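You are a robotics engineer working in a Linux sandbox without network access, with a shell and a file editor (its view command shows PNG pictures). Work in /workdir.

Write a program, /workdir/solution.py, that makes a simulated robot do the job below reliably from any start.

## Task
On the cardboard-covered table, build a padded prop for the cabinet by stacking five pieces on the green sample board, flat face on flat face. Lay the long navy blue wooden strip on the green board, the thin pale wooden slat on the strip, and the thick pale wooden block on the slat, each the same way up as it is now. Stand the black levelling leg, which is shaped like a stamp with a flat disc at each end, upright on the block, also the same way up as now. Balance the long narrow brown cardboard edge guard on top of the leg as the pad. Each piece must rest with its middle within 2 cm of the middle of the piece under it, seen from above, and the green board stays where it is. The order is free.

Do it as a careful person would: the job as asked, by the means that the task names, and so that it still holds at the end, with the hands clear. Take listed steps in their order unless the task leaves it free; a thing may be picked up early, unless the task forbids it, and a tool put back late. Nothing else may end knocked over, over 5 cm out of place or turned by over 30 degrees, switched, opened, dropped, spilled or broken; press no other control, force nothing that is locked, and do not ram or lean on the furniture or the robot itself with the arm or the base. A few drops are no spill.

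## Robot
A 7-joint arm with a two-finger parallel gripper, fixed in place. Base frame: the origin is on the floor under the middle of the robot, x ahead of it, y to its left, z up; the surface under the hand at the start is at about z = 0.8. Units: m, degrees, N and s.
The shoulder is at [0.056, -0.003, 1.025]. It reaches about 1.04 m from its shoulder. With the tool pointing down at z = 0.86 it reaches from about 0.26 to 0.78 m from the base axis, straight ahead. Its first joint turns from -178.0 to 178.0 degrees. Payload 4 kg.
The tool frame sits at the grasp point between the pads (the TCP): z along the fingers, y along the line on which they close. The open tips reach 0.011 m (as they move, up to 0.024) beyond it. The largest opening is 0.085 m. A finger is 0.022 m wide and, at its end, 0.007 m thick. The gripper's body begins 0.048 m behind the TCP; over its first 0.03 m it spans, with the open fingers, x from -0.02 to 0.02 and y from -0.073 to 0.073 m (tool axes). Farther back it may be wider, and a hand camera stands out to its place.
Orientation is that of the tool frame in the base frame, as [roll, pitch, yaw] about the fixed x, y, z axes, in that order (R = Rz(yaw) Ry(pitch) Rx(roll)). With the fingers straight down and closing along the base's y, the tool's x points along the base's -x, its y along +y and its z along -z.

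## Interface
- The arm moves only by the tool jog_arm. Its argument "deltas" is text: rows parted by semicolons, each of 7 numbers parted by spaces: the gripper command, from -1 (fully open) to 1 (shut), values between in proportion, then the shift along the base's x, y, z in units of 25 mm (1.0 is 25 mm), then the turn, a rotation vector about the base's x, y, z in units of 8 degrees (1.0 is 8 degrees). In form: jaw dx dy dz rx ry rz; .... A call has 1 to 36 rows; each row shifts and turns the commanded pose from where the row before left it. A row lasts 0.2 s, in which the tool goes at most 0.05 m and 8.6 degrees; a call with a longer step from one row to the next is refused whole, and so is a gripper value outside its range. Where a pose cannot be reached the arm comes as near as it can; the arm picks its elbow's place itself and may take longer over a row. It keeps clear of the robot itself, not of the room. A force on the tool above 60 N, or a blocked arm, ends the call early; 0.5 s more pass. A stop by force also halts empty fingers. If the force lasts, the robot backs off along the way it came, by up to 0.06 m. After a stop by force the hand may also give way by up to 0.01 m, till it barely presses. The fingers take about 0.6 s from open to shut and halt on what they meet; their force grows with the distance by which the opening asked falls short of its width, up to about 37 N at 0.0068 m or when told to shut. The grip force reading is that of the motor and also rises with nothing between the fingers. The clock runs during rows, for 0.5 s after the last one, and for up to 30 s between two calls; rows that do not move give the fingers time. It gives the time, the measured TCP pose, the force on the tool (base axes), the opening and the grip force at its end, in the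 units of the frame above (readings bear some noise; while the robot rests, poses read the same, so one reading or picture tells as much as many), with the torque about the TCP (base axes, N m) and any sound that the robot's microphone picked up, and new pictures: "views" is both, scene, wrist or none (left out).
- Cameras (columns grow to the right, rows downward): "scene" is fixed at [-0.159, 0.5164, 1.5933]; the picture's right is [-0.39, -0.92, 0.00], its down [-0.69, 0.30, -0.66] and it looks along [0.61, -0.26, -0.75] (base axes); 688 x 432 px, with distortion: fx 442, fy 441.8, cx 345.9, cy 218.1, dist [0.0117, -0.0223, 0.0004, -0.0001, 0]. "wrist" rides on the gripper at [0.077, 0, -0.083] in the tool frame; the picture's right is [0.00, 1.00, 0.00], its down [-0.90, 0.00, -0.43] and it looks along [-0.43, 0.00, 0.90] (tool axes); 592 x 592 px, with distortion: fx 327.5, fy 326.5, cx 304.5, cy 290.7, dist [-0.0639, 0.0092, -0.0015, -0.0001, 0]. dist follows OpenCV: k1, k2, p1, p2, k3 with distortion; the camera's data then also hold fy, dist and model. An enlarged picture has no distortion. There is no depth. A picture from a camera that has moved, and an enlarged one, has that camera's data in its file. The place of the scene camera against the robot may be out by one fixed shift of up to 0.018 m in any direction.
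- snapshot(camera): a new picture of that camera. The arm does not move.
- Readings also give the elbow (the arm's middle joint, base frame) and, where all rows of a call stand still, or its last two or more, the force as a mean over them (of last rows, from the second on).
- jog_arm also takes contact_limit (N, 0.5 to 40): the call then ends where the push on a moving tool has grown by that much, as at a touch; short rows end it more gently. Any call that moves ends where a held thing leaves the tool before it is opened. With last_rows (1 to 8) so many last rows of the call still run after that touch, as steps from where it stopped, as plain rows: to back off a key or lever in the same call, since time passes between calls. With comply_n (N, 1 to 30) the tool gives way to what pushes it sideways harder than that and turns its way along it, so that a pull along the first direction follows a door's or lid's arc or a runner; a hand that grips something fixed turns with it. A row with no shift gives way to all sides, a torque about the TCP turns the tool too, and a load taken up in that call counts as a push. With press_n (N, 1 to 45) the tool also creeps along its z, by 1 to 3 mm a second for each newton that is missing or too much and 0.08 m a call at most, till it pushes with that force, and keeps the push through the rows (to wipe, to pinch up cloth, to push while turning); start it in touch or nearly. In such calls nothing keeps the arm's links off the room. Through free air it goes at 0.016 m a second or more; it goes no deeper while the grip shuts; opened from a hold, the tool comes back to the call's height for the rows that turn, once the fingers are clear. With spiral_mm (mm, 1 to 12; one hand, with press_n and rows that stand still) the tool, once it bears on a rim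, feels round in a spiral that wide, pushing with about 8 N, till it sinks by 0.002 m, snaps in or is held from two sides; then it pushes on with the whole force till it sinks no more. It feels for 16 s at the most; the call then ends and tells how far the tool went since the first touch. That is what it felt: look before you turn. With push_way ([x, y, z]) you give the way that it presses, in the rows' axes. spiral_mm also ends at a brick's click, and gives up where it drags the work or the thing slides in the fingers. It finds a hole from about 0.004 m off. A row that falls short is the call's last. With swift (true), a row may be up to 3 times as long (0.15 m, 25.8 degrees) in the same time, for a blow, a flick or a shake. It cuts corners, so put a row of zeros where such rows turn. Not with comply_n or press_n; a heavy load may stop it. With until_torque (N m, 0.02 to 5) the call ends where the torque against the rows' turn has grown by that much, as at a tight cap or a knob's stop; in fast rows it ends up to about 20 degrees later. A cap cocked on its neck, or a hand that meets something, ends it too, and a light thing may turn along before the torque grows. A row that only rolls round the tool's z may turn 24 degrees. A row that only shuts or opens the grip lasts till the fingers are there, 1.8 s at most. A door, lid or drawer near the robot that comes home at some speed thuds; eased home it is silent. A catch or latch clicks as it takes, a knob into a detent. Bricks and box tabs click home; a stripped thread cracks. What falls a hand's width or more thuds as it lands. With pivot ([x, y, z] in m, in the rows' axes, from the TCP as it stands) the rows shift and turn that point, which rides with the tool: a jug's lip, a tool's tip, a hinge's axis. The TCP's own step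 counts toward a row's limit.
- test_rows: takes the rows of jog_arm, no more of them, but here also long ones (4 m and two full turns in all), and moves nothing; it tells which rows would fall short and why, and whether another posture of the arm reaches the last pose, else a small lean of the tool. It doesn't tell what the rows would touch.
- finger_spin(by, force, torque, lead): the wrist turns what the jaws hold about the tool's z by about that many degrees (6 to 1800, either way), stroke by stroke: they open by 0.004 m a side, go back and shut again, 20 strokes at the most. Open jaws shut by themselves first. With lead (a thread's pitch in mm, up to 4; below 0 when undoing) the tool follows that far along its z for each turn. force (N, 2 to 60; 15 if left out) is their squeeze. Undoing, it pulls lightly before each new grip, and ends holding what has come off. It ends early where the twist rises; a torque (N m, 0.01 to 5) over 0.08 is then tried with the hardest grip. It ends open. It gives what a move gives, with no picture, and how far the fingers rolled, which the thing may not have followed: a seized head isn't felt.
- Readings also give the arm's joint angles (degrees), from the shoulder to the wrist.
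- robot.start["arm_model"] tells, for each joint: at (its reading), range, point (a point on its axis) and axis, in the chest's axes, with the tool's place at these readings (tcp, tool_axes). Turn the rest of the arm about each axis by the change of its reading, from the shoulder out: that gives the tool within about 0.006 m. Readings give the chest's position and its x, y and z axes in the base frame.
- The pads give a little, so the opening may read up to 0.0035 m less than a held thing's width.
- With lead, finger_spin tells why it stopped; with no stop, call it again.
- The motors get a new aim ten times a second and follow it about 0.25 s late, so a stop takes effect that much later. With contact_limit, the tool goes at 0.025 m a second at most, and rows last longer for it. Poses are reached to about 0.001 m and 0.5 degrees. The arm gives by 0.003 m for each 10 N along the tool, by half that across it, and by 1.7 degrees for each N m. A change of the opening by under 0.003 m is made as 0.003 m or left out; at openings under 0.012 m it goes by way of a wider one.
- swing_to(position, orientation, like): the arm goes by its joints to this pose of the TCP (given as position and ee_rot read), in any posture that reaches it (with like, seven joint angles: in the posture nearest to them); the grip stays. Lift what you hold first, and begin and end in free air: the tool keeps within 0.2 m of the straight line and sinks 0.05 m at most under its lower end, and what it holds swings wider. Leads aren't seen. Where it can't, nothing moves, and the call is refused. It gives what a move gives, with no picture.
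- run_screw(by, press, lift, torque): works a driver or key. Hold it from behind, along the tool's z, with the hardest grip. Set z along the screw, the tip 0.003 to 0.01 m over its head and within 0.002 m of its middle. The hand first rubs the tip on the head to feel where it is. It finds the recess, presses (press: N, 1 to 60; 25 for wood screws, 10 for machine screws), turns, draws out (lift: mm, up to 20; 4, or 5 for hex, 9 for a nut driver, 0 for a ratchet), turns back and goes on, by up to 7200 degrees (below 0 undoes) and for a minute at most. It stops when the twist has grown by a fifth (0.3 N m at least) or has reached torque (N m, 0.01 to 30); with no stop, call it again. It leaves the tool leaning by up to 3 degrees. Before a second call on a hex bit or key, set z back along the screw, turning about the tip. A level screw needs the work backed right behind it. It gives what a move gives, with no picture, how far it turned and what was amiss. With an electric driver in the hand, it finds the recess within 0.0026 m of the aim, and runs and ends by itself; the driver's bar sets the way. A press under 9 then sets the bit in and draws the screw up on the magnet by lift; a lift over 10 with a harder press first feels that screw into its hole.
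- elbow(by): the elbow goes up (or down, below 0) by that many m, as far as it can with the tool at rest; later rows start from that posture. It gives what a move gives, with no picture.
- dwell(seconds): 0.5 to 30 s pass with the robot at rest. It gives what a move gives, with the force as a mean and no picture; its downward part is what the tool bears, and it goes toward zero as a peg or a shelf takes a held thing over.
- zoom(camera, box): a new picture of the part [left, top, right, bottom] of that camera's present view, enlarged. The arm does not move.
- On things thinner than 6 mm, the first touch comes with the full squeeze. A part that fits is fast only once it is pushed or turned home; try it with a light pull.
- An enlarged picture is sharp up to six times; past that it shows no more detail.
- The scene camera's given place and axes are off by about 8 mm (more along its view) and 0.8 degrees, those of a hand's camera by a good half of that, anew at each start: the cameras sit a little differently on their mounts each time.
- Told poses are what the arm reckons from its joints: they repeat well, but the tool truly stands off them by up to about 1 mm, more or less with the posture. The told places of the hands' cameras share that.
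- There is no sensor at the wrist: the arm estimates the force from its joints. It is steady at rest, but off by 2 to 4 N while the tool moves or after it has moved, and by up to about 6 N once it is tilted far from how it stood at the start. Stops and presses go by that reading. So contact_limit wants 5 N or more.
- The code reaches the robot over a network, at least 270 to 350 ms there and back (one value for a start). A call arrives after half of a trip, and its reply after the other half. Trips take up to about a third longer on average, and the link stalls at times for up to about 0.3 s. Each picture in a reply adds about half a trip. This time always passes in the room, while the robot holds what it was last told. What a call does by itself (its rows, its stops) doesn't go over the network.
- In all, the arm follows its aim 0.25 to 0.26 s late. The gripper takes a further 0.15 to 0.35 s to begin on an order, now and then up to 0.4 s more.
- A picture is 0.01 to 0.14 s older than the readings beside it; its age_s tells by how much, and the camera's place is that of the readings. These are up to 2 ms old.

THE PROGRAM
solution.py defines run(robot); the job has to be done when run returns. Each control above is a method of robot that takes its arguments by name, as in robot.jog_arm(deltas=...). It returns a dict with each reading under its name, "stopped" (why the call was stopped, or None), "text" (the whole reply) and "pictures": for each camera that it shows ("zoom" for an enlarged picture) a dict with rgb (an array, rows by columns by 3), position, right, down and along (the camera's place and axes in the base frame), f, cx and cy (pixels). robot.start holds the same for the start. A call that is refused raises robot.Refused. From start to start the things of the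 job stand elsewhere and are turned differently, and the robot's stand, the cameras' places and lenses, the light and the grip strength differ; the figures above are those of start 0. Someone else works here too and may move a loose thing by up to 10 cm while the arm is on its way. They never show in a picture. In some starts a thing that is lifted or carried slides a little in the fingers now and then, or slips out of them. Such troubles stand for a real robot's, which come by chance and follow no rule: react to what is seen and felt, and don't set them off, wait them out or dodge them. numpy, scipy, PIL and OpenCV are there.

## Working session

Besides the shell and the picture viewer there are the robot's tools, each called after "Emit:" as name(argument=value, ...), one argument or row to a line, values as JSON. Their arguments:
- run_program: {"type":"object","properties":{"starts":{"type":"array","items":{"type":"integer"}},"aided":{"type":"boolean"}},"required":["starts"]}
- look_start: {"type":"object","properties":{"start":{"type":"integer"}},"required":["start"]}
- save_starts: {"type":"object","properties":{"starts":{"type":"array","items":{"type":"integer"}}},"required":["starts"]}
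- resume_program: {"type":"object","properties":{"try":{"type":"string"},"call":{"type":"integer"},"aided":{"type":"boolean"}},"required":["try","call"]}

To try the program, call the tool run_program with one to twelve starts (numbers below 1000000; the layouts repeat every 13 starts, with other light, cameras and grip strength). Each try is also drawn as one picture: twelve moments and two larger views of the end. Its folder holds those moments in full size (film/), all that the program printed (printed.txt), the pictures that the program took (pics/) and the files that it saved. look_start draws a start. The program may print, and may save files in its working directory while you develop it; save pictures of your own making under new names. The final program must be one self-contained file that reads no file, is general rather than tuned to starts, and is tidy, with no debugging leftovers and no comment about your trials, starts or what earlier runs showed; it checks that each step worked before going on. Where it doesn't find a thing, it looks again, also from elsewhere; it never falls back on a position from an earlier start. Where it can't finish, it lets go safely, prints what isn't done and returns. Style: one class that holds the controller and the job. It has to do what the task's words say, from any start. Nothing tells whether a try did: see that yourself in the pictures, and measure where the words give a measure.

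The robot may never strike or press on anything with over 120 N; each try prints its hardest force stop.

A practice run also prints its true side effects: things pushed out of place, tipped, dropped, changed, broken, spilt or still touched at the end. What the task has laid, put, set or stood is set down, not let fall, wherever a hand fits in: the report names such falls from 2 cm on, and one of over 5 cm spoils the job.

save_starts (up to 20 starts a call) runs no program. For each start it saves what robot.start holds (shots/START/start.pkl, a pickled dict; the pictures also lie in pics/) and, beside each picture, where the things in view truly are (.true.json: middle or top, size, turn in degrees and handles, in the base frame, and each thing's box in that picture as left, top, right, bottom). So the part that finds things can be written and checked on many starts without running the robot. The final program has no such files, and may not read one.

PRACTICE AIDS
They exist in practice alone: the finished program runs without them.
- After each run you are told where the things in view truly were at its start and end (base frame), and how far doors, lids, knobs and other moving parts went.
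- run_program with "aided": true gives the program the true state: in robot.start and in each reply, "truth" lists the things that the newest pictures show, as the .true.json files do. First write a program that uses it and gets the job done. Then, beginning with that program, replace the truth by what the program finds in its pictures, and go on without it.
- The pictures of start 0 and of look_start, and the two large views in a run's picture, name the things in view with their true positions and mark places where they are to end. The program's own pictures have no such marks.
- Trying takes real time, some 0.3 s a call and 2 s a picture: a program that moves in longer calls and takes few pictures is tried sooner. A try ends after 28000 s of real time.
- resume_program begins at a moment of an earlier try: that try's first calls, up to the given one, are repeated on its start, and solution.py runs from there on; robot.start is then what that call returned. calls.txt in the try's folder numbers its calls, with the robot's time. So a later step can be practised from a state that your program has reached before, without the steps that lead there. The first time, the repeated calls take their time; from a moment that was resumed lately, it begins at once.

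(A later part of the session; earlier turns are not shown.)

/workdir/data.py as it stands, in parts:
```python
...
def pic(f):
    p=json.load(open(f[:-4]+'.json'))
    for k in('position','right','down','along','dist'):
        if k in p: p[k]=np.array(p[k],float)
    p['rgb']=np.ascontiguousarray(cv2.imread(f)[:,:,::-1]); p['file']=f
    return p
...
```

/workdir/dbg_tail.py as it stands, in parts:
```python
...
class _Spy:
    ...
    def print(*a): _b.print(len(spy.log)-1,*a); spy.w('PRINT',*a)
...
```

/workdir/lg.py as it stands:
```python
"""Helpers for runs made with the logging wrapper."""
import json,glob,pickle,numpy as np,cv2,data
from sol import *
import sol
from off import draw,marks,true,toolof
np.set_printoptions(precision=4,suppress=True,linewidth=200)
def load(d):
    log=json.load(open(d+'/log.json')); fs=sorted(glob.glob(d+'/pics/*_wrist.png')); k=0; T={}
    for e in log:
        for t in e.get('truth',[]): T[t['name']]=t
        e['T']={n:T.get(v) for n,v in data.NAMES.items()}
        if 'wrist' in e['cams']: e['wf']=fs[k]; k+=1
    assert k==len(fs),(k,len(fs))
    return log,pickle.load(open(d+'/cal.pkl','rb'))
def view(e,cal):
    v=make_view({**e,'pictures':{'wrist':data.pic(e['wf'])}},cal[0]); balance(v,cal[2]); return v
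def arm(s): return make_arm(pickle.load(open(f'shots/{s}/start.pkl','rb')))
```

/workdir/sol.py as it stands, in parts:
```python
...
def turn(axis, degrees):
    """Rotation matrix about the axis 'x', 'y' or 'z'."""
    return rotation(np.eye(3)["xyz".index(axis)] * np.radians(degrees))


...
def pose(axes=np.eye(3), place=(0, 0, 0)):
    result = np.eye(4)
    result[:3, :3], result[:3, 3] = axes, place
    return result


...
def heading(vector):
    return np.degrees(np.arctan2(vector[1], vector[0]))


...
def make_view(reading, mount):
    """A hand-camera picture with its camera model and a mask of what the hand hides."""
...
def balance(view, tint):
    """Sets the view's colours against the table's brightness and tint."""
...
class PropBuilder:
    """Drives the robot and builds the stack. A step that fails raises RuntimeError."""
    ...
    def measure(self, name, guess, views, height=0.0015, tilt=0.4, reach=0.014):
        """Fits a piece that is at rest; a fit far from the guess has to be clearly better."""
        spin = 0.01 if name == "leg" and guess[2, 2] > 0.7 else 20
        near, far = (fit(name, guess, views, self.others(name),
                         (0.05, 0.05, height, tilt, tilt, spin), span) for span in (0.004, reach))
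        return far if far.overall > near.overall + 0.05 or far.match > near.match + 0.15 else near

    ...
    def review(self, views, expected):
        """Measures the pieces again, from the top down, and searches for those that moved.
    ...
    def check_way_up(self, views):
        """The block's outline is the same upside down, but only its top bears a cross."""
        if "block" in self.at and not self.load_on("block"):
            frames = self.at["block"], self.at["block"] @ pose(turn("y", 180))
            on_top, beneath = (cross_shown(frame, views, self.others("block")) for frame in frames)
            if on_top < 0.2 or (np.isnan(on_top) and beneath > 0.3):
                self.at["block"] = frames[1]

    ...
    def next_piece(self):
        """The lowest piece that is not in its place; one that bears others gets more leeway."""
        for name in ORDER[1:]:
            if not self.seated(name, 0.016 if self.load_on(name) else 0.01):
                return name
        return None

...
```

```bash
cd /workdir && cat data.py | head -30; cat runs/027_start218/pics/098_wrist.json | head -c 900; echo; cat > t29.py <<'EOF'
from lg import *
import sys
L,cal=load('runs/028_start218')
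e=next(e for e in L if 'wf' in e and e['n']>0); v0=view(e,cal); M=np.linalg.inv(v0.told)@v0.tool
def V(n,width=0.085,d='runs/027_start218'):
    p=data.pic(f'{d}/pics/{n:03d}_wrist.png')
    tool=pose(np.column_stack([p[k] for k in('right','down','along')]),p['position'])@M
    v=make_view(dict(pictures={'wrist':p},position=tool[:3,3],ee_rot=Rotation.from_matrix(tool[:3,:3]).as_euler('xyz',True),grip_width=width),cal[0]); balance(v,cal[2]); return v
class R:
    class Refused(Exception): pass
r=R(); r.start=pickle.load(open('shots/10/start.pkl','rb')); j=PropBuilder(r); j.mount,j.level,j.tint=cal[:3]
if __name__=='__main__':
    fs=[int(f.split('/')[-1][:3]) for f in sorted(glob.glob('runs/027_start218/pics/*_wrist.png'))]; print(fs)
    j.at=dict(cal[3]); j.at.pop('leg'); j.at.pop('guard')
    f0=sol.fit
    def fit(name,guess,views,others,freedom,reach=0.014,**k):
        x=f0(name,guess,views,others,freedom,reach,**k)
        print('   ',name,reach,'m%.2f/%.2f s%.0f/%.0f'%(x.match,x.overall,x.support,x.visible),x.frame[:3,3],'yaw %.1f'%heading(x.frame[:3,0]),'from',guess[:3,3]); return x
    sol.fit=fit
    for n in ('block','slat'): j.at[n]=j.measure(n,j.at[n],[V(fs[33],0.07)]).frame
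    for group in ((98,99,100),(112,113,114),(125,126,128)):
        print(group); views=[V(n) for n in group]
        j.at.setdefault('leg',pose(np.eye(3),(0.43,0.72,0.855))); j.at.setdefault('guard',pose(turn('z',-77),(0.424,0.497,0.812)))
        j.review(views,dict(j.at)); j.check_way_up(views); print({n:f[:3,3] for n,f in j.at.items()},j.next_piece())
EOF
OMP_NUM_THREADS=1 python3 t29.py | cut -c1-250 | grep -v "  leg\|  guard"
```

```text
import json,glob,cv2,numpy as np,os
NAMES={'board':'sage finish sample','strip':'filler offcut','slat':'face frame rail','block':'corner block','leg':'levelling leg','guard':'cardboard edge guard'}
def pic(f):
    p=json.load(open(f[:-4]+'.json'))
    for k in('position','right','down','along','dist'):
        if k in p: p[k]=np.array(p[k],float)
    p['rgb']=np.ascontiguousarray(cv2.imread(f)[:,:,::-1]); p['file']=f
    return p
def run(d):
    """log entries that have wrist pictures, with running truth"""
    log=json.load(open(d+'/log.json')); fs=sorted(glob.glob(d+'/pics/*_wrist.png')); out=[]; T={}
    pos=[np.array(json.load(open(f[:-4]+'.json'))['position']) for f in fs]
    from scipy.spatial.transform import Rotation as Rot
    k=0
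    tags=('start','survey','over','hover','near','grip','lift ','carry','low','release','away','final','look')
    for e in log:
        for t in e.get('truth',[]): T[t['name']]=t
        if 'position' not in e or k>=len(fs): continue
        if 'cams' in e:
            if 'wrist' not in e['cams']: continue
        elif not e['tag'].startswith(tags): continue
        R=Rot.from_euler('xyz',e['ee_rot'],degrees=True).as_matrix()
        if np.linalg.norm(np.array(e['position'])+R@[0.077,0,-0.083]-pos[k])>0.004: continue
        e=dict(e); e['wf']=fs[k]; sf=fs[k].replace('wrist','scene'); e['sf']=sf if os.path.exists(sf) else None
        e['T']={n:T.get(v) for n,v in NAMES.items()}; out.append(e); k+=1
    assert k==len(fs),(d,k,len(fs))
    return out
{"position": [0.2434, 0.4885, 1.3008], "right": [0.839, -0.5442, -0.001], "down": [-0.5411, -0.8339, -0.1085], "along": [0.0583, 0.0915, -0.9941], "f": 327.5, "cx": 304.5, "cy": 290.7, "fy": 326.5, "dist": [-0.0639, 0.0092, -0.0015, -0.0001, 0], "model": "radial", "age_s": 0.016}
[0, 4, 5, 6, 8, 9, 11, 15, 16, 17, 19, 20, 22, 27, 28, 30, 34, 35, 39, 44, 50, 51, 52, 56, 58, 62, 67, 72, 73, 74, 78, 79, 83, 88, 93, 98, 99, 100, 105, 106, 112, 113, 114, 119, 120, 125, 126, 128, 132, 133, 134, 138, 139, 141, 146, 151, 152, 155, 15
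    block 0.004 m0.90/0.94 s29/29 [0.3875 0.2605 0.8794] yaw -150.1 from [0.3871 0.2614 0.8795]
    block 0.014 m0.75/0.84 s27/29 [0.3876 0.2605 0.8794] yaw -150.4 from [0.3871 0.2614 0.8795]
    slat 0.004 m0.98/1.00 s23/23 [0.3871 0.2589 0.8413] yaw -150.2 from [0.3865 0.2608 0.8411]
    slat 0.014 m0.98/1.00 s23/23 [0.3871 0.2589 0.8413] yaw -150.2 from [0.3865 0.2608 0.8411]
(98, 99, 100)
    block 0.004 m0.65/0.74 s69/87 [0.3871 0.2608 0.8792] yaw -150.1 from [0.3875 0.2605 0.8794]
    block 0.014 m0.65/0.75 s69/87 [0.3871 0.2608 0.8793] yaw -150.1 from [0.3875 0.2605 0.8794]
    slat 0.004 m0.68/0.79 s77/77 [0.3864 0.2596 0.8406] yaw -150.2 from [0.3871 0.2589 0.8413]
    slat 0.014 m0.73/0.82 s77/77 [0.3863 0.2601 0.8415] yaw -150.3 from [0.3871 0.2589 0.8413]
    strip 0.004 m0.68/0.79 s93/96 [0.3874 0.2599 0.8216] yaw -150.2 from [0.3866 0.2598 0.8222]
    strip 0.014 m0.68/0.79 s93/96 [0.3874 0.2599 0.8216] yaw -150.2 from [0.3866 0.2598 0.8222]
    board 0.004 m0.46/0.53 s5/10 [0.3872 0.2582 0.8055] yaw 29.9 from [0.3875 0.2582 0.805 ]
    board 0.014 m0.46/0.54 s5/10 [0.3872 0.2583 0.8054] yaw 30.0 from [0.3875 0.2582 0.805 ]
    block 0.004 m0.65/0.74 s69/87 [0.3871 0.2608 0.8792] yaw -150.1 from [0.3875 0.2605 0.8794]
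    block 0.014 m0.65/0.75 s69/87 [0.3871 0.2608 0.8793] yaw -150.1 from [0.3875 0.2605 0.8794]
    block 0.004 m0.10/0.15 s4/41 [0.1957 0.7692 0.8317] yaw 124.8 from [0.1995 0.7641 0.8322]
    block 0.014 m0.11/0.33 s4/36 [0.2037 0.7716 0.8319] yaw 113.5 from [0.1995 0.7641 0.8322]
    block 0.004 m0.13/0.19 s5/39 [0.2103 0.7364 0.8318] yaw 107.8 from [0.2115 0.7361 0.8322]
    block 0.014 m0.13/0.36 s5/38 [0.2083 0.7603 0.8318] yaw 114.8 from [0.2115 0.7361 0.8322]
    block 0.004 m0.49/0.56 s18/27 [0.3719 0.252  0.8322] yaw 27.7 from [0.3675 0.2521 0.8322]
    block 0.014 m0.34/0.51 s16/27 [0.3682 0.2583 0.8327] yaw 33.3 from [0.3675 0.2521 0.8322]
    block 0.004 m0.18/0.21 s8/40 [0.3994 0.2548 0.8411] yaw 50.1 from [0.4015 0.2562 0.841 ]
    block 0.014 m0.32/0.40 s15/43 [0.3935 0.2575 0.8424] yaw 36.2 from [0.4015 0.2562 0.841 ]
    block 0.004 m0.26/0.30 s9/35 [0.3717 0.2453 0.8407] yaw 13.9 from [0.3735 0.2442 0.841 ]
    block 0.014 m0.40/0.47 s17/30 [0.3755 0.2519 0.8412] yaw 28.1 from [0.3735 0.2442 0.841 ]
    block 0.004 m0.13/0.15 s7/45 [0.4285 0.2669 0.841 ] yaw 120.0 from [0.4295 0.2682 0.841 ]
    block 0.014 m0.20/0.23 s9/43 [0.4245 0.262  0.8408] yaw 107.9 from [0.4295 0.2682 0.841 ]
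    block 0.004 m0.46/0.56 s23/50 [0.3843 0.2529 0.8626] yaw 29.6 from [0.3854 0.2499 0.8611]
    block 0.014 m0.44/0.55 s26/58 [0.3917 0.2571 0.8622] yaw 29.3 from [0.3854 0.2499 0.8611]
    block 0.004 m0.28/0.43 s17/60 [0.4053 0.2632 0.8608] yaw 34.7 from [0.4134 0.2659 0.8611]
    block 0.014 m0.20/0.42 s12/60 [0.4018 0.2623 0.8614] yaw 29.0 from [0.4134 0.2659 0.8611]
    block 0.004 m0.05/0.27 s2/38 [0.3591 0.2388 0.8621] yaw 28.8 from [0.3574 0.2379 0.8611]
    block 0.014 m0.04/0.26 s2/38 [0.3586 0.2386 0.8622] yaw 28.8 from [0.3574 0.2379 0.8611]
    block 0.004 m0.56/0.63 s62/84 [0.3925 0.2519 0.8816] yaw 29.8 from [0.3884 0.2536 0.8801]
    block 0.014 m0.65/0.74 s69/87 [0.3871 0.2608 0.8794] yaw 29.9 from [0.3884 0.2536 0.8801]
    block 0.004 m0.36/0.48 s31/87 [0.4098 0.2619 0.8804] yaw 31.0 from [0.4164 0.2696 0.8801]
    block 0.014 m0.36/0.47 s31/86 [0.4099 0.2617 0.8815] yaw 31.5 from [0.4164 0.2696 0.8801]
    block 0.004 m0.02/0.22 s1/63 [0.3632 0.2445 0.8797] yaw 15.6 from [0.3604 0.2416 0.8801]
    block 0.014 m0.04/0.17 s2/65 [0.3676 0.2467 0.8791] yaw 17.7 from [0.3604 0.2416 0.8801]
    block 0.004 m0.03/0.12 s2/43 [0.3594 0.2309 0.8471] yaw 134.3 from [0.3555 0.2361 0.8472]
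    block 0.014 m0.29/0.39 s18/46 [0.3676 0.2351 0.8471] yaw 96.4 from [0.3555 0.2361 0.8472]
    block 0.004 m0.27/0.43 s17/46 [0.4112 0.27   0.8473] yaw 103.2 from [0.4115 0.2721 0.8472]
    block 0.014 m0.31/0.42 s18/48 [0.4027 0.2695 0.8465] yaw 105.5 from [0.4115 0.2721 0.8472]
    block 0.004 m0.10/0.14 s11/53 [0.2133 0.7315 0.8471] yaw 38.5 from [0.2155 0.7281 0.8472]
    block 0.014 m0.09/0.34 s4/39 [0.2103 0.754  0.8469] yaw -154.7 from [0.2155 0.7281 0.8472]
    block 0.004 m0.04/0.12 s2/46 [0.3538 0.2437 0.8557] yaw -85.1 from [0.3575 0.2402 0.856 ]
    block 0.014 m0.26/0.36 s15/47 [0.3641 0.2465 0.8557] yaw 150.7 from [0.3575 0.2402 0.856 ]
    block 0.004 m0.33/0.45 s20/49 [0.4091 0.2672 0.8566] yaw 140.7 from [0.4095 0.2722 0.856 ]
    block 0.014 m0.22/0.32 s14/51 [0.4031 0.2693 0.8563] yaw 111.5 from [0.4095 0.2722 0.856 ]
    block 0.004 m0.09/0.28 s5/52 [0.3855 0.254  0.8559] yaw 120.6 from [0.3855 0.2522 0.856 ]
    block 0.014 m0.05/0.23 s3/50 [0.3744 0.2547 0.8556] yaw 107.1 from [0.3855 0.2522 0.856 ]
    block 0.004 m0.15/0.29 s7/48 [0.377  0.2433 0.8761] yaw -84.9 from [0.3734 0.2459 0.8761]
    block 0.014 m0.33/0.43 s18/50 [0.3749 0.2567 0.8755] yaw 70.1 from [0.3734 0.2459 0.8761]
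    block 0.004 m0.27/0.45 s19/67 [0.4072 0.2649 0.8763] yaw 97.4 from [0.4054 0.2619 0.8761]
    block 0.014 m0.40/0.43 s31/69 [0.3995 0.2641 0.8758] yaw 102.7 from [0.4054 0.2619 0.8761]
    block 0.004 m0.07/0.23 s6/54 [0.4194 0.276  0.8761] yaw 104.9 from [0.4294 0.2819 0.8761]
    block 0.014 m0.09/0.19 s8/58 [0.4172 0.2749 0.8764] yaw 133.6 from [0.4294 0.2819 0.8761]
    block 0.004 m0.19/0.32 s15/79 [0.3803 0.2562 0.8947] yaw 133.5 from [0.3764 0.2496 0.8951]
    block 0.014 m0.22/0.32 s20/87 [0.3852 0.2559 0.8945] yaw 107.5 from [0.3764 0.2496 0.8951]
    block 0.004 m0.30/0.41 s28/94 [0.403  0.2649 0.8943] yaw 124.5 from [0.4044 0.2656 0.8951]
    block 0.014 m0.33/0.47 s32/92 [0.4066 0.2585 0.8958] yaw 103.6 from [0.4044 0.2656 0.8951]
    block 0.004 m0.04/0.17 s4/84 [0.4357 0.2778 0.8956] yaw -52.7 from [0.4324 0.2776 0.8951]
    block 0.014 m0.31/0.44 s33/85 [0.4234 0.2684 0.8958] yaw 121.2 from [0.4324 0.2776 0.8951]
    block 0.004 m0.03/0.12 s2/43 [0.3594 0.2309 0.8471] yaw -45.7 from [0.3555 0.2361 0.8472]
    block 0.014 m0.29/0.39 s18/46 [0.3676 0.2351 0.8471] yaw -83.6 from [0.3555 0.2361 0.8472]
    block 0.004 m0.27/0.43 s17/46 [0.4112 0.27   0.8473] yaw -76.8 from [0.4115 0.2721 0.8472]
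    block 0.014 m0.31/0.42 s18/48 [0.4027 0.2695 0.8465] yaw -74.5 from [0.4115 0.2721 0.8472]
    block 0.004 m0.10/0.14 s11/53 [0.2133 0.7315 0.8471] yaw -141.5 from [0.2155 0.7281 0.8472]
    block 0.014 m0.09/0.34 s4/39 [0.2103 0.754  0.8469] yaw 25.3 from [0.2155 0.7281 0.8472]
    block 0.004 m0.04/0.12 s2/46 [0.3538 0.2437 0.8557] yaw 94.9 from [0.3575 0.2402 0.856 ]
    block 0.014 m0.26/0.36 s15/47 [0.3641 0.2465 0.8557] yaw -29.3 from [0.3575 0.2402 0.856 ]
    block 0.004 m0.33/0.45 s20/49 [0.4091 0.2672 0.8566] yaw -39.3 from [0.4095 0.2722 0.856 ]
    block 0.014 m0.22/0.32 s14/51 [0.4031 0.2693 0.8563] yaw -68.5 from [0.4095 0.2722 0.856 ]
    block 0.004 m0.09/0.28 s5/52 [0.3855 0.254  0.8559] yaw -59.4 from [0.3855 0.2522 0.856 ]
    block 0.014 m0.05/0.23 s3/50 [0.3744 0.2547 0.8556] yaw -72.9 from [0.3855 0.2522 0.856 ]
    block 0.004 m0.15/0.29 s7/48 [0.377  0.2433 0.8761] yaw 95.1 from [0.3734 0.2459 0.8761]
    block 0.014 m0.33/0.43 s18/50 [0.3749 0.2567 0.8755] yaw -109.9 from [0.3734 0.2459 0.8761]
    block 0.004 m0.27/0.45 s19/67 [0.4072 0.2649 0.8763] yaw -82.6 from [0.4054 0.2619 0.8761]
    block 0.014 m0.40/0.43 s31/69 [0.3995 0.2641 0.8758] yaw -77.3 from [0.4054 0.2619 0.8761]
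    block 0.004 m0.07/0.23 s6/54 [0.4194 0.276  0.8761] yaw -75.1 from [0.4294 0.2819 0.8761]
    block 0.014 m0.09/0.19 s8/58 [0.4172 0.2749 0.8764] yaw -46.4 from [0.4294 0.2819 0.8761]
    block 0.004 m0.19/0.32 s15/79 [0.3803 0.2562 0.8947] yaw -46.5 from [0.3764 0.2496 0.8951]
    block 0.014 m0.22/0.32 s20/87 [0.3852 0.2559 0.8945] yaw -72.5 from [0.3764 0.2496 0.8951]
    block 0.004 m0.30/0.41 s28/94 [0.403  0.2649 0.8943] yaw -55.5 from [0.4044 0.2656 0.8951]
    block 0.014 m0.33/0.47 s32/92 [0.4066 0.2585 0.8958] yaw -76.4 from [0.4044 0.2656 0.8951]
    block 0.004 m0.04/0.17 s4/84 [0.4357 0.2778 0.8956] yaw 127.3 from [0.4324 0.2776 0.8951]
    block 0.014 m0.31/0.44 s33/85 [0.4234 0.2684 0.8958] yaw -58.8 from [0.4324 0.2776 0.8951]
    block 0.004 m0.48/0.56 s21/30 [0.37   0.2446 0.8245] yaw 28.4 from [0.3715 0.2441 0.8242]
    block 0.014 m0.34/0.41 s16/33 [0.3745 0.2378 0.8244] yaw 30.2 from [0.3715 0.2441 0.8242]
    block 0.004 m0.16/0.25 s6/37 [0.4003 0.2642 0.8244] yaw 33.4 from [0.3995 0.2601 0.8242]
    block 0.014 m0.22/0.32 s10/46 [0.4005 0.2587 0.8255] yaw 22.5 from [0.3995 0.2601 0.8242]
    block 0.004 m0.09/0.15 s4/47 [0.1869 0.7678 0.8242] yaw 117.3 from [0.1875 0.7721 0.8242]
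    block 0.014 m0.07/0.15 s3/48 [0.1899 0.762  0.8241] yaw 117.3 from [0.1875 0.7721 0.8242]
    block 0.004 m0.59/0.71 s22/37 [0.3751 0.244  0.8368] yaw 29.0 from [0.3735 0.2482 0.833 ]
    block 0.014 m0.57/0.69 s21/37 [0.3751 0.244  0.8369] yaw 29.0 from [0.3735 0.2482 0.833 ]
    block 0.004 m0.10/0.26 s5/46 [0.3963 0.2691 0.8333] yaw 29.1 from [0.4015 0.2642 0.833 ]
    block 0.014 m0.22/0.45 s11/48 [0.3977 0.2564 0.8361] yaw 29.4 from [0.4015 0.2642 0.833 ]
    block 0.004 m0.00/0.00 s0/54 [0.3535 0.2242 0.833 ] yaw 114.0 from [0.3535 0.2242 0.833 ]
    block 0.014 m0.25/0.30 s16/54 [0.3675 0.2248 0.8333] yaw 119.4 from [0.3535 0.2242 0.833 ]
    block 0.004 m0.47/0.58 s21/45 [0.3776 0.2528 0.8558] yaw 29.7 from [0.3774 0.2499 0.8531]
    block 0.014 m0.47/0.54 s21/45 [0.3776 0.2526 0.8555] yaw 30.1 from [0.3774 0.2499 0.8531]
    block 0.004 m0.24/0.51 s14/59 [0.4009 0.2661 0.8556] yaw 30.4 from [0.4054 0.2659 0.8531]
    block 0.014 m0.24/0.50 s14/56 [0.3918 0.2608 0.8557] yaw 30.1 from [0.4054 0.2659 0.8531]
    block 0.004 m0.02/0.28 s1/39 [0.3596 0.2425 0.8552] yaw 29.6 from [0.3494 0.2379 0.8531]
    block 0.014 m0.03/0.16 s1/37 [0.3417 0.2306 0.8539] yaw 31.4 from [0.3494 0.2379 0.8531]
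    block 0.004 m0.39/0.50 s35/89 [0.3886 0.2587 0.8714] yaw 29.5 from [0.3884 0.2576 0.8721]
    block 0.014 m0.42/0.52 s38/89 [0.3884 0.2587 0.871 ] yaw 29.3 from [0.3884 0.2576 0.8721]
    block 0.004 m0.01/0.31 s1/95 [0.4085 0.2701 0.8706] yaw 30.2 from [0.4164 0.2696 0.8721]
    block 0.014 m0.20/0.43 s19/93 [0.3992 0.2646 0.8701] yaw 30.0 from [0.4164 0.2696 0.8721]
    block 0.004 m0.06/0.25 s4/73 [0.3646 0.2457 0.8704] yaw 29.2 from [0.3604 0.2456 0.8721]
    block 0.014 m0.06/0.29 s5/73 [0.3707 0.249  0.8699] yaw 28.7 from [0.3604 0.2456 0.8721]
    block 0.004 m0.64/0.74 s68/86 [0.3871 0.2608 0.8793] yaw -150.1 from [0.3875 0.2605 0.8794]
    block 0.025 m0.65/0.75 s69/86 [0.3871 0.2608 0.8793] yaw -150.1 from [0.3875 0.2605 0.8794]
    block 0.004 m0.65/0.75 s69/87 [0.3871 0.2608 0.8793] yaw -150.1 from [0.3871 0.2608 0.8793]
    block 0.014 m0.65/0.75 s69/87 [0.3871 0.2608 0.8793] yaw -150.1 from [0.3871 0.2608 0.8793]
    block 0.004 m0.09/0.30 s3/35 [0.1982 0.7712 0.8208] yaw 116.1 from [0.1995 0.7641 0.8322]
    block 0.025 m0.05/0.42 s2/37 [0.2008 0.7779 0.7954] yaw 116.4 from [0.1995 0.7641 0.8322]
    block 0.004 m0.05/0.30 s2/39 [0.1999 0.7712 0.7951] yaw 116.4 from [0.2008 0.7779 0.7954]
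    block 0.014 m0.14/0.32 s6/39 [0.2056 0.7655 0.7954] yaw 111.8 from [0.2008 0.7779 0.7954]
    block 0.004 m0.09/0.18 s4/39 [0.2101 0.7415 0.8193] yaw 111.3 from [0.2115 0.7361 0.8322]
    block 0.025 m0.14/0.44 s5/38 [0.2048 0.7696 0.7958] yaw 116.4 from [0.2115 0.7361 0.8322]
    block 0.004 m0.13/0.33 s5/39 [0.2057 0.7654 0.796 ] yaw 111.8 from [0.2048 0.7696 0.7958]
    block 0.014 m0.15/0.31 s6/39 [0.2074 0.7596 0.7955] yaw 113.0 from [0.2048 0.7696 0.7958]
    block 0.004 m0.63/0.67 s18/26 [0.3703 0.2536 0.832 ] yaw 28.4 from [0.3675 0.2521 0.8322]
    block 0.025 m0.66/0.75 s68/85 [0.3871 0.2607 0.8789] yaw 29.9 from [0.3675 0.2521 0.8322]
    block 0.004 m0.17/0.21 s8/40 [0.3996 0.2545 0.8405] yaw 49.3 from [0.4015 0.2562 0.841 ]
    block 0.025 m0.69/0.73 s56/80 [0.3923 0.2572 0.8757] yaw 34.5 from [0.4015 0.2562 0.841 ]
    block 0.004 m0.28/0.30 s9/32 [0.3712 0.2458 0.8339] yaw 14.0 from [0.3735 0.2442 0.841 ]
    block 0.025 m0.64/0.74 s68/86 [0.3871 0.2607 0.8791] yaw 29.9 from [0.3735 0.2442 0.841 ]
    block 0.004 m0.15/0.16 s8/46 [0.4285 0.2674 0.8412] yaw 120.7 from [0.4295 0.2682 0.841 ]
    block 0.025 m0.22/0.24 s11/45 [0.4192 0.2645 0.8312] yaw 121.3 from [0.4295 0.2682 0.841 ]
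    block 0.004 m0.48/0.67 s26/53 [0.3848 0.2507 0.863 ] yaw 29.5 from [0.3854 0.2499 0.8611]
    block 0.025 m0.61/0.65 s49/75 [0.3863 0.2624 0.8753] yaw 29.4 from [0.3854 0.2499 0.8611]
    block 0.004 m0.37/0.53 s21/56 [0.4064 0.2631 0.8587] yaw 33.3 from [0.4134 0.2659 0.8611]
    block 0.025 m0.72/0.73 s58/80 [0.3924 0.2571 0.8772] yaw 34.2 from [0.4134 0.2659 0.8611]
    block 0.004 m0.06/0.27 s3/41 [0.3597 0.2434 0.8695] yaw 15.8 from [0.3574 0.2379 0.8611]
    block 0.025 m0.44/0.47 s20/46 [0.3861 0.2516 0.8644] yaw 27.6 from [0.3574 0.2379 0.8611]
    block 0.004 m0.59/0.63 s59/84 [0.3922 0.2524 0.8811] yaw 29.5 from [0.3884 0.2536 0.8801]
    block 0.025 m0.73/0.80 s64/86 [0.3899 0.2562 0.8801] yaw 31.8 from [0.3884 0.2536 0.8801]
    block 0.004 m0.05/0.34 s4/82 [0.4154 0.2649 0.8836] yaw 28.5 from [0.4164 0.2696 0.8801]
    block 0.025 m0.72/0.79 s63/86 [0.39   0.2562 0.8803] yaw 31.8 from [0.4164 0.2696 0.8801]
    block 0.004 m0.07/0.26 s4/60 [0.3652 0.2454 0.8749] yaw 16.5 from [0.3604 0.2416 0.8801]
    block 0.025 m0.57/0.65 s49/65 [0.3875 0.2604 0.8745] yaw 28.6 from [0.3604 0.2416 0.8801]
    block 0.004 m0.64/0.72 s63/86 [0.387  0.2606 0.8781] yaw 29.8 from [0.3875 0.2604 0.8745]
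    block 0.014 m0.64/0.72 s63/86 [0.387  0.2606 0.8782] yaw 29.8 from [0.3875 0.2604 0.8745]
    block 0.004 m0.06/0.21 s2/40 [0.35   0.233  0.8469] yaw 131.7 from [0.3555 0.2361 0.8472]
    block 0.025 m0.32/0.45 s14/36 [0.3591 0.2435 0.8399] yaw -79.6 from [0.3555 0.2361 0.8472]
    block 0.004 m0.31/0.49 s21/49 [0.408  0.2688 0.8494] yaw -177.7 from [0.4115 0.2721 0.8472]
    block 0.025 m0.25/0.48 s15/47 [0.4083 0.2706 0.8345] yaw -168.7 from [0.4115 0.2721 0.8472]
    block 0.004 m0.12/0.17 s5/40 [0.2141 0.7282 0.8471] yaw 32.5 from [0.2155 0.7281 0.8472]
    block 0.025 m0.10/0.39 s4/39 [0.2099 0.7634 0.7847] yaw 0.4 from [0.2155 0.7281 0.8472]
    block 0.004 m0.18/0.27 s10/50 [0.2111 0.7488 0.7834] yaw 5.8 from [0.2099 0.7634 0.7847]
    block 0.014 m0.18/0.27 s10/50 [0.2111 0.7489 0.7834] yaw 5.7 from [0.2099 0.7634 0.7847]
    block 0.004 m0.29/0.39 s15/44 [0.3634 0.2508 0.8544] yaw -8.5 from [0.3575 0.2402 0.856 ]
    block 0.025 m0.55/0.58 s22/37 [0.3552 0.2418 0.8329] yaw 156.2 from [0.3575 0.2402 0.856 ]
    block 0.004 m0.42/0.51 s28/39 [0.4064 0.2673 0.8494] yaw -159.8 from [0.4095 0.2722 0.856 ]
    block 0.025 m0.39/0.44 s19/37 [0.4068 0.2687 0.8492] yaw -170.9 from [0.4095 0.2722 0.856 ]
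    block 0.004 m0.07/0.34 s4/54 [0.3843 0.2559 0.8517] yaw 170.7 from [0.3855 0.2522 0.856 ]
    block 0.025 m0.36/0.45 s16/40 [0.3572 0.2428 0.8402] yaw -137.7 from [0.3855 0.2522 0.856 ]
    block 0.004 m0.14/0.26 s6/40 [0.374  0.2442 0.8755] yaw 51.8 from [0.3734 0.2459 0.8761]
    block 0.025 m0.33/0.41 s20/35 [0.3773 0.2494 0.8621] yaw 69.9 from [0.3734 0.2459 0.8761]
    block 0.004 m0.40/0.49 s26/60 [0.4051 0.258  0.871 ] yaw -70.3 from [0.4054 0.2619 0.8761]
    block 0.025 m0.54/0.62 s34/58 [0.4018 0.2666 0.8637] yaw -51.1 from [0.4054 0.2619 0.8761]
    block 0.004 m0.23/0.29 s20/44 [0.4264 0.2776 0.8755] yaw 160.6 from [0.4294 0.2819 0.8761]
    block 0.025 m0.34/0.36 s23/61 [0.4135 0.2782 0.8581] yaw 56.8 from [0.4294 0.2819 0.8761]
    block 0.004 m0.20/0.33 s11/47 [0.3819 0.2551 0.887 ] yaw 38.8 from [0.3764 0.2496 0.8951]
    block 0.025 m0.42/0.49 s36/57 [0.3882 0.2623 0.8802] yaw 43.7 from [0.3764 0.2496 0.8951]
    block 0.004 m0.45/0.55 s45/99 [0.4017 0.2659 0.8934] yaw 114.6 from [0.4044 0.2656 0.8951]
    block 0.025 m0.56/0.65 s34/59 [0.4068 0.265  0.8632] yaw -16.1 from [0.4044 0.2656 0.8951]
    block 0.004 m0.32/0.47 s22/63 [0.4044 0.2654 0.8632] yaw 20.8 from [0.4068 0.265  0.8632]
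    block 0.014 m0.54/0.68 s36/57 [0.4006 0.2679 0.8634] yaw -20.6 from [0.4068 0.265  0.8632]
    block 0.004 m0.09/0.24 s8/84 [0.4277 0.2753 0.8905] yaw 7.5 from [0.4324 0.2776 0.8951]
    block 0.025 m0.42/0.59 s20/46 [0.4135 0.2634 0.85  ] yaw -8.1 from [0.4324 0.2776 0.8951]
    block 0.004 m0.20/0.34 s11/52 [0.4137 0.2627 0.8495] yaw 33.5 from [0.4135 0.2634 0.85  ]
    block 0.014 m0.43/0.50 s25/52 [0.4046 0.2647 0.849 ] yaw -22.1 from [0.4135 0.2634 0.85  ]
    block 0.004 m0.06/0.21 s2/40 [0.35   0.233  0.8469] yaw -48.3 from [0.3555 0.2361 0.8472]
    block 0.025 m0.32/0.45 s14/36 [0.3591 0.2435 0.8399] yaw 100.4 from [0.3555 0.2361 0.8472]
    block 0.004 m0.31/0.49 s21/49 [0.408  0.2688 0.8494] yaw 2.3 from [0.4115 0.2721 0.8472]
    block 0.025 m0.25/0.48 s15/47 [0.4083 0.2706 0.8345] yaw 11.3 from [0.4115 0.2721 0.8472]
    block 0.004 m0.12/0.17 s5/40 [0.2141 0.7282 0.8471] yaw -147.5 from [0.2155 0.7281 0.8472]
    block 0.025 m0.10/0.39 s4/39 [0.2099 0.7634 0.7847] yaw -179.6 from [0.2155 0.7281 0.8472]
    block 0.004 m0.18/0.27 s10/50 [0.2111 0.7488 0.7834] yaw -174.2 from [0.2099 0.7634 0.7847]
    block 0.014 m0.18/0.27 s10/50 [0.2111 0.7489 0.7834] yaw -174.3 from [0.2099 0.7634 0.7847]
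    block 0.004 m0.29/0.39 s15/44 [0.3634 0.2508 0.8544] yaw 171.5 from [0.3575 0.2402 0.856 ]
    block 0.025 m0.55/0.58 s22/37 [0.3552 0.2418 0.8329] yaw -23.8 from [0.3575 0.2402 0.856 ]
    block 0.004 m0.42/0.51 s28/39 [0.4064 0.2673 0.8494] yaw 20.2 from [0.4095 0.2722 0.856 ]
    block 0.025 m0.39/0.44 s19/37 [0.4068 0.2687 0.8492] yaw 9.1 from [0.4095 0.2722 0.856 ]
    block 0.004 m0.07/0.34 s4/54 [0.3843 0.2559 0.8517] yaw -9.3 from [0.3855 0.2522 0.856 ]
    block 0.025 m0.36/0.45 s16/40 [0.3572 0.2428 0.8402] yaw 42.3 from [0.3855 0.2522 0.856 ]
    block 0.004 m0.14/0.26 s6/40 [0.374  0.2442 0.8755] yaw -128.2 from [0.3734 0.2459 0.8761]
    block 0.025 m0.33/0.41 s20/35 [0.3773 0.2494 0.8621] yaw -110.1 from [0.3734 0.2459 0.8761]
    block 0.004 m0.40/0.49 s26/60 [0.4051 0.258  0.871 ] yaw 109.7 from [0.4054 0.2619 0.8761]
    block 0.025 m0.54/0.62 s34/58 [0.4018 0.2666 0.8637] yaw 128.9 from [0.4054 0.2619 0.8761]
    block 0.004 m0.23/0.29 s20/44 [0.4264 0.2776 0.8755] yaw -19.4 from [0.4294 0.2819 0.8761]
    block 0.025 m0.34/0.36 s23/61 [0.4135 0.2782 0.8581] yaw -123.2 from [0.4294 0.2819 0.8761]
    block 0.004 m0.20/0.33 s11/47 [0.3819 0.2551 0.887 ] yaw -141.2 from [0.3764 0.2496 0.8951]
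    block 0.025 m0.42/0.49 s36/57 [0.3882 0.2623 0.8802] yaw -136.3 from [0.3764 0.2496 0.8951]
    block 0.004 m0.45/0.55 s45/99 [0.4017 0.2659 0.8934] yaw -65.4 from [0.4044 0.2656 0.8951]
    block 0.025 m0.56/0.65 s34/59 [0.4068 0.265  0.8632] yaw 163.9 from [0.4044 0.2656 0.8951]
    block 0.004 m0.32/0.47 s22/63 [0.4044 0.2654 0.8632] yaw -159.2 from [0.4068 0.265  0.8632]
    block 0.014 m0.54/0.68 s36/57 [0.4006 0.2679 0.8634] yaw 159.4 from [0.4068 0.265  0.8632]
    block 0.004 m0.09/0.24 s8/84 [0.4277 0.2753 0.8905] yaw -172.5 from [0.4324 0.2776 0.8951]
    block 0.025 m0.42/0.59 s20/46 [0.4135 0.2634 0.85  ] yaw 171.9 from [0.4324 0.2776 0.8951]
    block 0.004 m0.20/0.34 s11/52 [0.4137 0.2627 0.8495] yaw -146.5 from [0.4135 0.2634 0.85  ]
    block 0.014 m0.43/0.50 s25/52 [0.4046 0.2647 0.849 ] yaw 157.9 from [0.4135 0.2634 0.85  ]
    block 0.004 m0.46/0.63 s18/39 [0.3753 0.245  0.8401] yaw 28.6 from [0.3715 0.2441 0.8242]
    block 0.025 m0.47/0.60 s23/42 [0.378  0.2518 0.852 ] yaw 34.1 from [0.3715 0.2441 0.8242]
    block 0.004 m0.13/0.17 s5/40 [0.4004 0.2663 0.8252] yaw 31.1 from [0.3995 0.2601 0.8242]
    block 0.025 m0.27/0.55 s14/52 [0.3848 0.257  0.8566] yaw 30.2 from [0.3995 0.2601 0.8242]
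    block 0.004 m0.11/0.19 s5/45 [0.1863 0.7738 0.8241] yaw 117.7 from [0.1875 0.7721 0.8242]
    block 0.025 m0.07/0.26 s3/52 [0.2118 0.7764 0.8319] yaw 116.4 from [0.1875 0.7721 0.8242]
    block 0.004 m0.50/0.55 s20/39 [0.3754 0.2453 0.8406] yaw 28.7 from [0.3735 0.2482 0.833 ]
    block 0.025 m0.56/0.62 s26/46 [0.378  0.254  0.8577] yaw 30.1 from [0.3735 0.2482 0.833 ]
    block 0.004 m0.11/0.15 s4/39 [0.3985 0.2657 0.8286] yaw 31.3 from [0.4015 0.2642 0.833 ]
    block 0.025 m0.39/0.58 s32/82 [0.3856 0.2569 0.8622] yaw 28.8 from [0.4015 0.2642 0.833 ]
    block 0.004 m0.00/0.00 s0/54 [0.3535 0.2242 0.833 ] yaw 114.0 from [0.3535 0.2242 0.833 ]
    block 0.025 m0.38/0.43 s23/61 [0.3564 0.2564 0.8521] yaw 119.2 from [0.3535 0.2242 0.833 ]
    block 0.004 m0.55/0.72 s27/48 [0.3785 0.2551 0.8593] yaw 29.9 from [0.3774 0.2499 0.8531]
    block 0.025 m0.51/0.61 s24/46 [0.3782 0.2536 0.8578] yaw 30.1 from [0.3774 0.2499 0.8531]
    block 0.004 m0.23/0.45 s14/58 [0.4003 0.2661 0.8576] yaw 30.4 from [0.4054 0.2659 0.8531]
    block 0.025 m0.58/0.58 s53/87 [0.3883 0.2595 0.8816] yaw 29.3 from [0.4054 0.2659 0.8531]
    block 0.004 m0.04/0.15 s2/38 [0.349  0.237  0.8584] yaw 29.1 from [0.3494 0.2379 0.8531]
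    block 0.025 m0.45/0.57 s23/42 [0.3782 0.2528 0.8542] yaw 33.1 from [0.3494 0.2379 0.8531]
    block 0.004 m0.48/0.57 s45/93 [0.3892 0.2588 0.8725] yaw 29.4 from [0.3884 0.2576 0.8721]
    block 0.025 m0.51/0.71 s25/50 [0.3785 0.2552 0.8597] yaw 29.9 from [0.3884 0.2576 0.8721]
    block 0.004 m0.43/0.53 s21/49 [0.3785 0.2539 0.859 ] yaw 29.6 from [0.3785 0.2552 0.8597]
    block 0.014 m0.47/0.55 s23/49 [0.3785 0.2539 0.8591] yaw 29.6 from [0.3785 0.2552 0.8597]
    block 0.004 m0.48/0.52 s41/69 [0.4029 0.2671 0.8595] yaw 29.9 from [0.4164 0.2696 0.8721]
    block 0.025 m0.23/0.45 s14/58 [0.4002 0.2658 0.8576] yaw 30.0 from [0.4164 0.2696 0.8721]
    block 0.004 m0.23/0.44 s14/58 [0.4005 0.266  0.8583] yaw 30.1 from [0.4029 0.2671 0.8595]
    block 0.014 m0.28/0.50 s16/57 [0.391  0.2606 0.8585] yaw 30.2 from [0.4029 0.2671 0.8595]
    block 0.004 m0.03/0.29 s2/45 [0.3652 0.2476 0.8651] yaw 29.4 from [0.3604 0.2456 0.8721]
    block 0.025 m0.53/0.62 s28/46 [0.3783 0.2553 0.8596] yaw 30.0 from [0.3604 0.2456 0.8721]
    block 0.004 m0.47/0.55 s23/49 [0.3785 0.2539 0.859 ] yaw 29.6 from [0.3783 0.2553 0.8596]
    block 0.014 m0.47/0.55 s23/49 [0.3785 0.2539 0.859 ] yaw 29.6 from [0.3783 0.2553 0.8596]
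{'board': array([0.3875, 0.2582, 0.805 ]), 'strip': array([0.3874, 0.2599, 0.8216]), 'slat': array([0.3864, 0.2596, 0.8406]), 'leg': array([0.4289, 0.7217, 0.8517]), 'guard': array([0.423 , 0.4991, 0.8126]), 'block': array([0.3899, 0.2562, 0.8801])} 
(112, 113, 114)
    block 0.004 m0.68/0.72 s86/124 [0.3889 0.2575 0.8813] yaw 29.5 from [0.3899 0.2562 0.8801]
    block 0.014 m0.68/0.72 s86/124 [0.3889 0.2575 0.8813] yaw 29.5 from [0.3899 0.2562 0.8801]
    slat 0.004 m0.98/0.99 s92/92 [0.3869 0.2599 0.8407] yaw -150.2 from [0.3864 0.2596 0.8406]
    slat 0.014 m0.98/0.99 s92/92 [0.3869 0.2599 0.8407] yaw -150.2 from [0.3864 0.2596 0.8406]
    strip 0.004 m0.70/0.79 s110/118 [0.3874 0.26   0.8225] yaw -150.4 from [0.3874 0.2599 0.8216]
    strip 0.014 m0.77/0.83 s109/118 [0.3872 0.2603 0.8229] yaw -150.3 from [0.3874 0.2599 0.8216]
    board 0.004 m0.72/0.76 s16/22 [0.3884 0.2596 0.8082] yaw 30.2 from [0.3875 0.2582 0.805 ]
    board 0.014 m0.72/0.76 s16/22 [0.3884 0.2596 0.8082] yaw 30.2 from [0.3875 0.2582 0.805 ]
{'board': array([0.3884, 0.2596, 0.8082]), 'strip': array([0.3874, 0.26  , 0.8225]), 'slat': array([0.3869, 0.2599, 0.8407]), 'leg': array([0.4289, 0.7217, 0.8517]), 'guard': array([0.4233, 0.4993, 0.8122]), 'block': array([0.3889, 0.2575, 0.8813])} 
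(125, 126, 128)
    block 0.004 m0.71/0.77 s87/122 [0.3891 0.2573 0.8815] yaw 29.6 from [0.3889 0.2575 0.8813]
    block 0.014 m0.71/0.78 s90/122 [0.3891 0.2574 0.8815] yaw 29.4 from [0.3889 0.2575 0.8813]
    slat 0.004 m0.98/0.99 s91/92 [0.387  0.2598 0.8406] yaw -150.2 from [0.3869 0.2599 0.8407]
    slat 0.014 m0.98/0.99 s91/92 [0.387  0.2598 0.8406] yaw -150.2 from [0.3869 0.2599 0.8407]
    strip 0.004 m0.82/0.88 s113/118 [0.3873 0.2604 0.8233] yaw -150.4 from [0.3874 0.26   0.8225]
    strip 0.014 m0.82/0.88 s113/118 [0.3873 0.2603 0.8232] yaw -150.4 from [0.3874 0.26   0.8225]
    board 0.004 m0.63/0.66 s14/22 [0.3879 0.2595 0.8099] yaw 30.2 from [0.3884 0.2596 0.8082]
    board 0.014 m0.63/0.65 s14/22 [0.3879 0.2595 0.8099] yaw 30.1 from [0.3884 0.2596 0.8082]
{'board': array([0.3884, 0.2596, 0.8082]), 'strip': array([0.3873, 0.2604, 0.8233]), 'slat': array([0.387 , 0.2598, 0.8406]), 'leg': array([0.4289, 0.7217, 0.8517]), 'guard': array([0.4233, 0.4991, 0.8127]), 'block': array([0.3891, 0.2573, 0.8815])} 
```

```bash
cd /workdir && ls && cat build.sh && wc -l src/*.py sol.py && cmp sol.py final_candidate_2.py && echo same
```

```text
aided1.py
anom.py
ba.py
build.sh
cal.pkl
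cal2.pkl
cam.py
cs.py
cut.sh
data.py
dbg_tail.py
ed.py
final_candidate_1.py
final_candidate_2.py
kin.py
lg.py
mc.py
mcv.py
mksab.py
mont.py
off.py
ov.py
pics
prep.py
probe.py
probe_drag.py
runs
sabotage.py
shots
sol.py
sol_old.py
solution.py
src
src_v1
src_v2
src_v3
src_v4
src_v5
src_v6
start0
t1.py
t10.py
t11.py
t12.py
t13.py
t14.py
t15.py
t16.py
t17.py
t18.py
t19.py
t2.py
t20.py
t21.py
t22.py
t23.py
t24.py
t25.py
t26.py
t27.py
t28.py
t29.py
t3.py
t4.py
t5.py
t6.py
t7.py
t8.py
t9.py
tr.py
tri.py
v
cd /workdir && cat src/[a-z]_*.py > sol.py && cat sol.py dbg_tail.py > solution.py
   299 src/a_geom.py
   127 src/b_view.py
   180 src/c_fit.py
    43 src/d_room.py
    67 src/e_arm.py
   797 src/f_job.py
  1513 sol.py
  3026 total
same
```

```bash
cd /workdir && cat src/d_room.py
```

```text
# ---------------------------------------------------------------- the room

def map_room(views, level, pieces):
    """Distance from the other things on the table, and from marks and steps in its cover.

    A cell is empty if some view sees flat cardboard, tape or floor through it. What is
    left counts where it rises from the table, with a little room for overhanging flaps.
    """
    cell, shape = 0.01, (140, 140, 32)
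    places = np.vstack([to_outer(frame, PIECES[name].points) for name, frame in pieces.items()])
    origin = np.r_[places.mean(0)[:2] - 0.7, level + cell]
    cells = np.moveaxis(np.indices(shape), 0, -1) * cell + origin
    empty, filled, marked = (np.zeros(shape, bool) for _ in range(3))
    for view in views:
        light, red, blue = cv2.split(view.colour)
        cardboard = (light > -0.65) & (np.abs(red - 0.01) < 0.07) & (np.abs(blue + 0.02) < 0.085)
        tape = (light > -0.95) & (red < -0.3) & (blue > 0.2)
        floor = (light > -0.4) & (blue > -0.12)
        patches, _ = ndimage.label(ndimage.binary_opening(cardboard | tape | floor))
        flat = (patches > 0) & (np.bincount(patches.ravel()) > 800)[patches]
        known = view.free.copy()
        for name, frame in pieces.items():
            known *= 1 - covered(view, PIECES[name].parts, frame, 3)
        pixels = project(view, cells.reshape(shape[0], -1, 3))
        for verdict, mask in ((empty, flat), (filled, ~flat),
                              (marked, ndimage.binary_dilation(~flat, iterations=2))):
            verdict |= (sample(known * mask, pixels) > 0.9).reshape(shape)
    rising = np.logical_and.accumulate(~empty, axis=2) & filled[:, :, :1]
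    rising &= rising[:, :, 1:2] & (np.linalg.norm(cells[..., :2], axis=-1) > 0.33)
    rising = ndimage.binary_opening(rising, np.ones((2, 2, 1)))
    flaps = ndimage.binary_dilation(rising & rising[:, :, 4:5], np.ones((3, 3, 1)))
    solid = rising | (flaps & filled & ~empty)
    return SimpleNamespace(
        origin=origin, cell=cell, distance=(ndimage.distance_transform_edt(~solid) - 0.5) * cell,
        plain=ndimage.distance_transform_edt(~marked[:, :, 0]) * cell)


def room_distance(room, points):
    cells = (points - room.origin) / room.cell
    above = np.maximum(cells[:, 2] - room.distance.shape[2] + 1, 0) * room.cell
    return ndimage.map_coordinates(room.distance, cells.T, order=1, mode="nearest") + above
```

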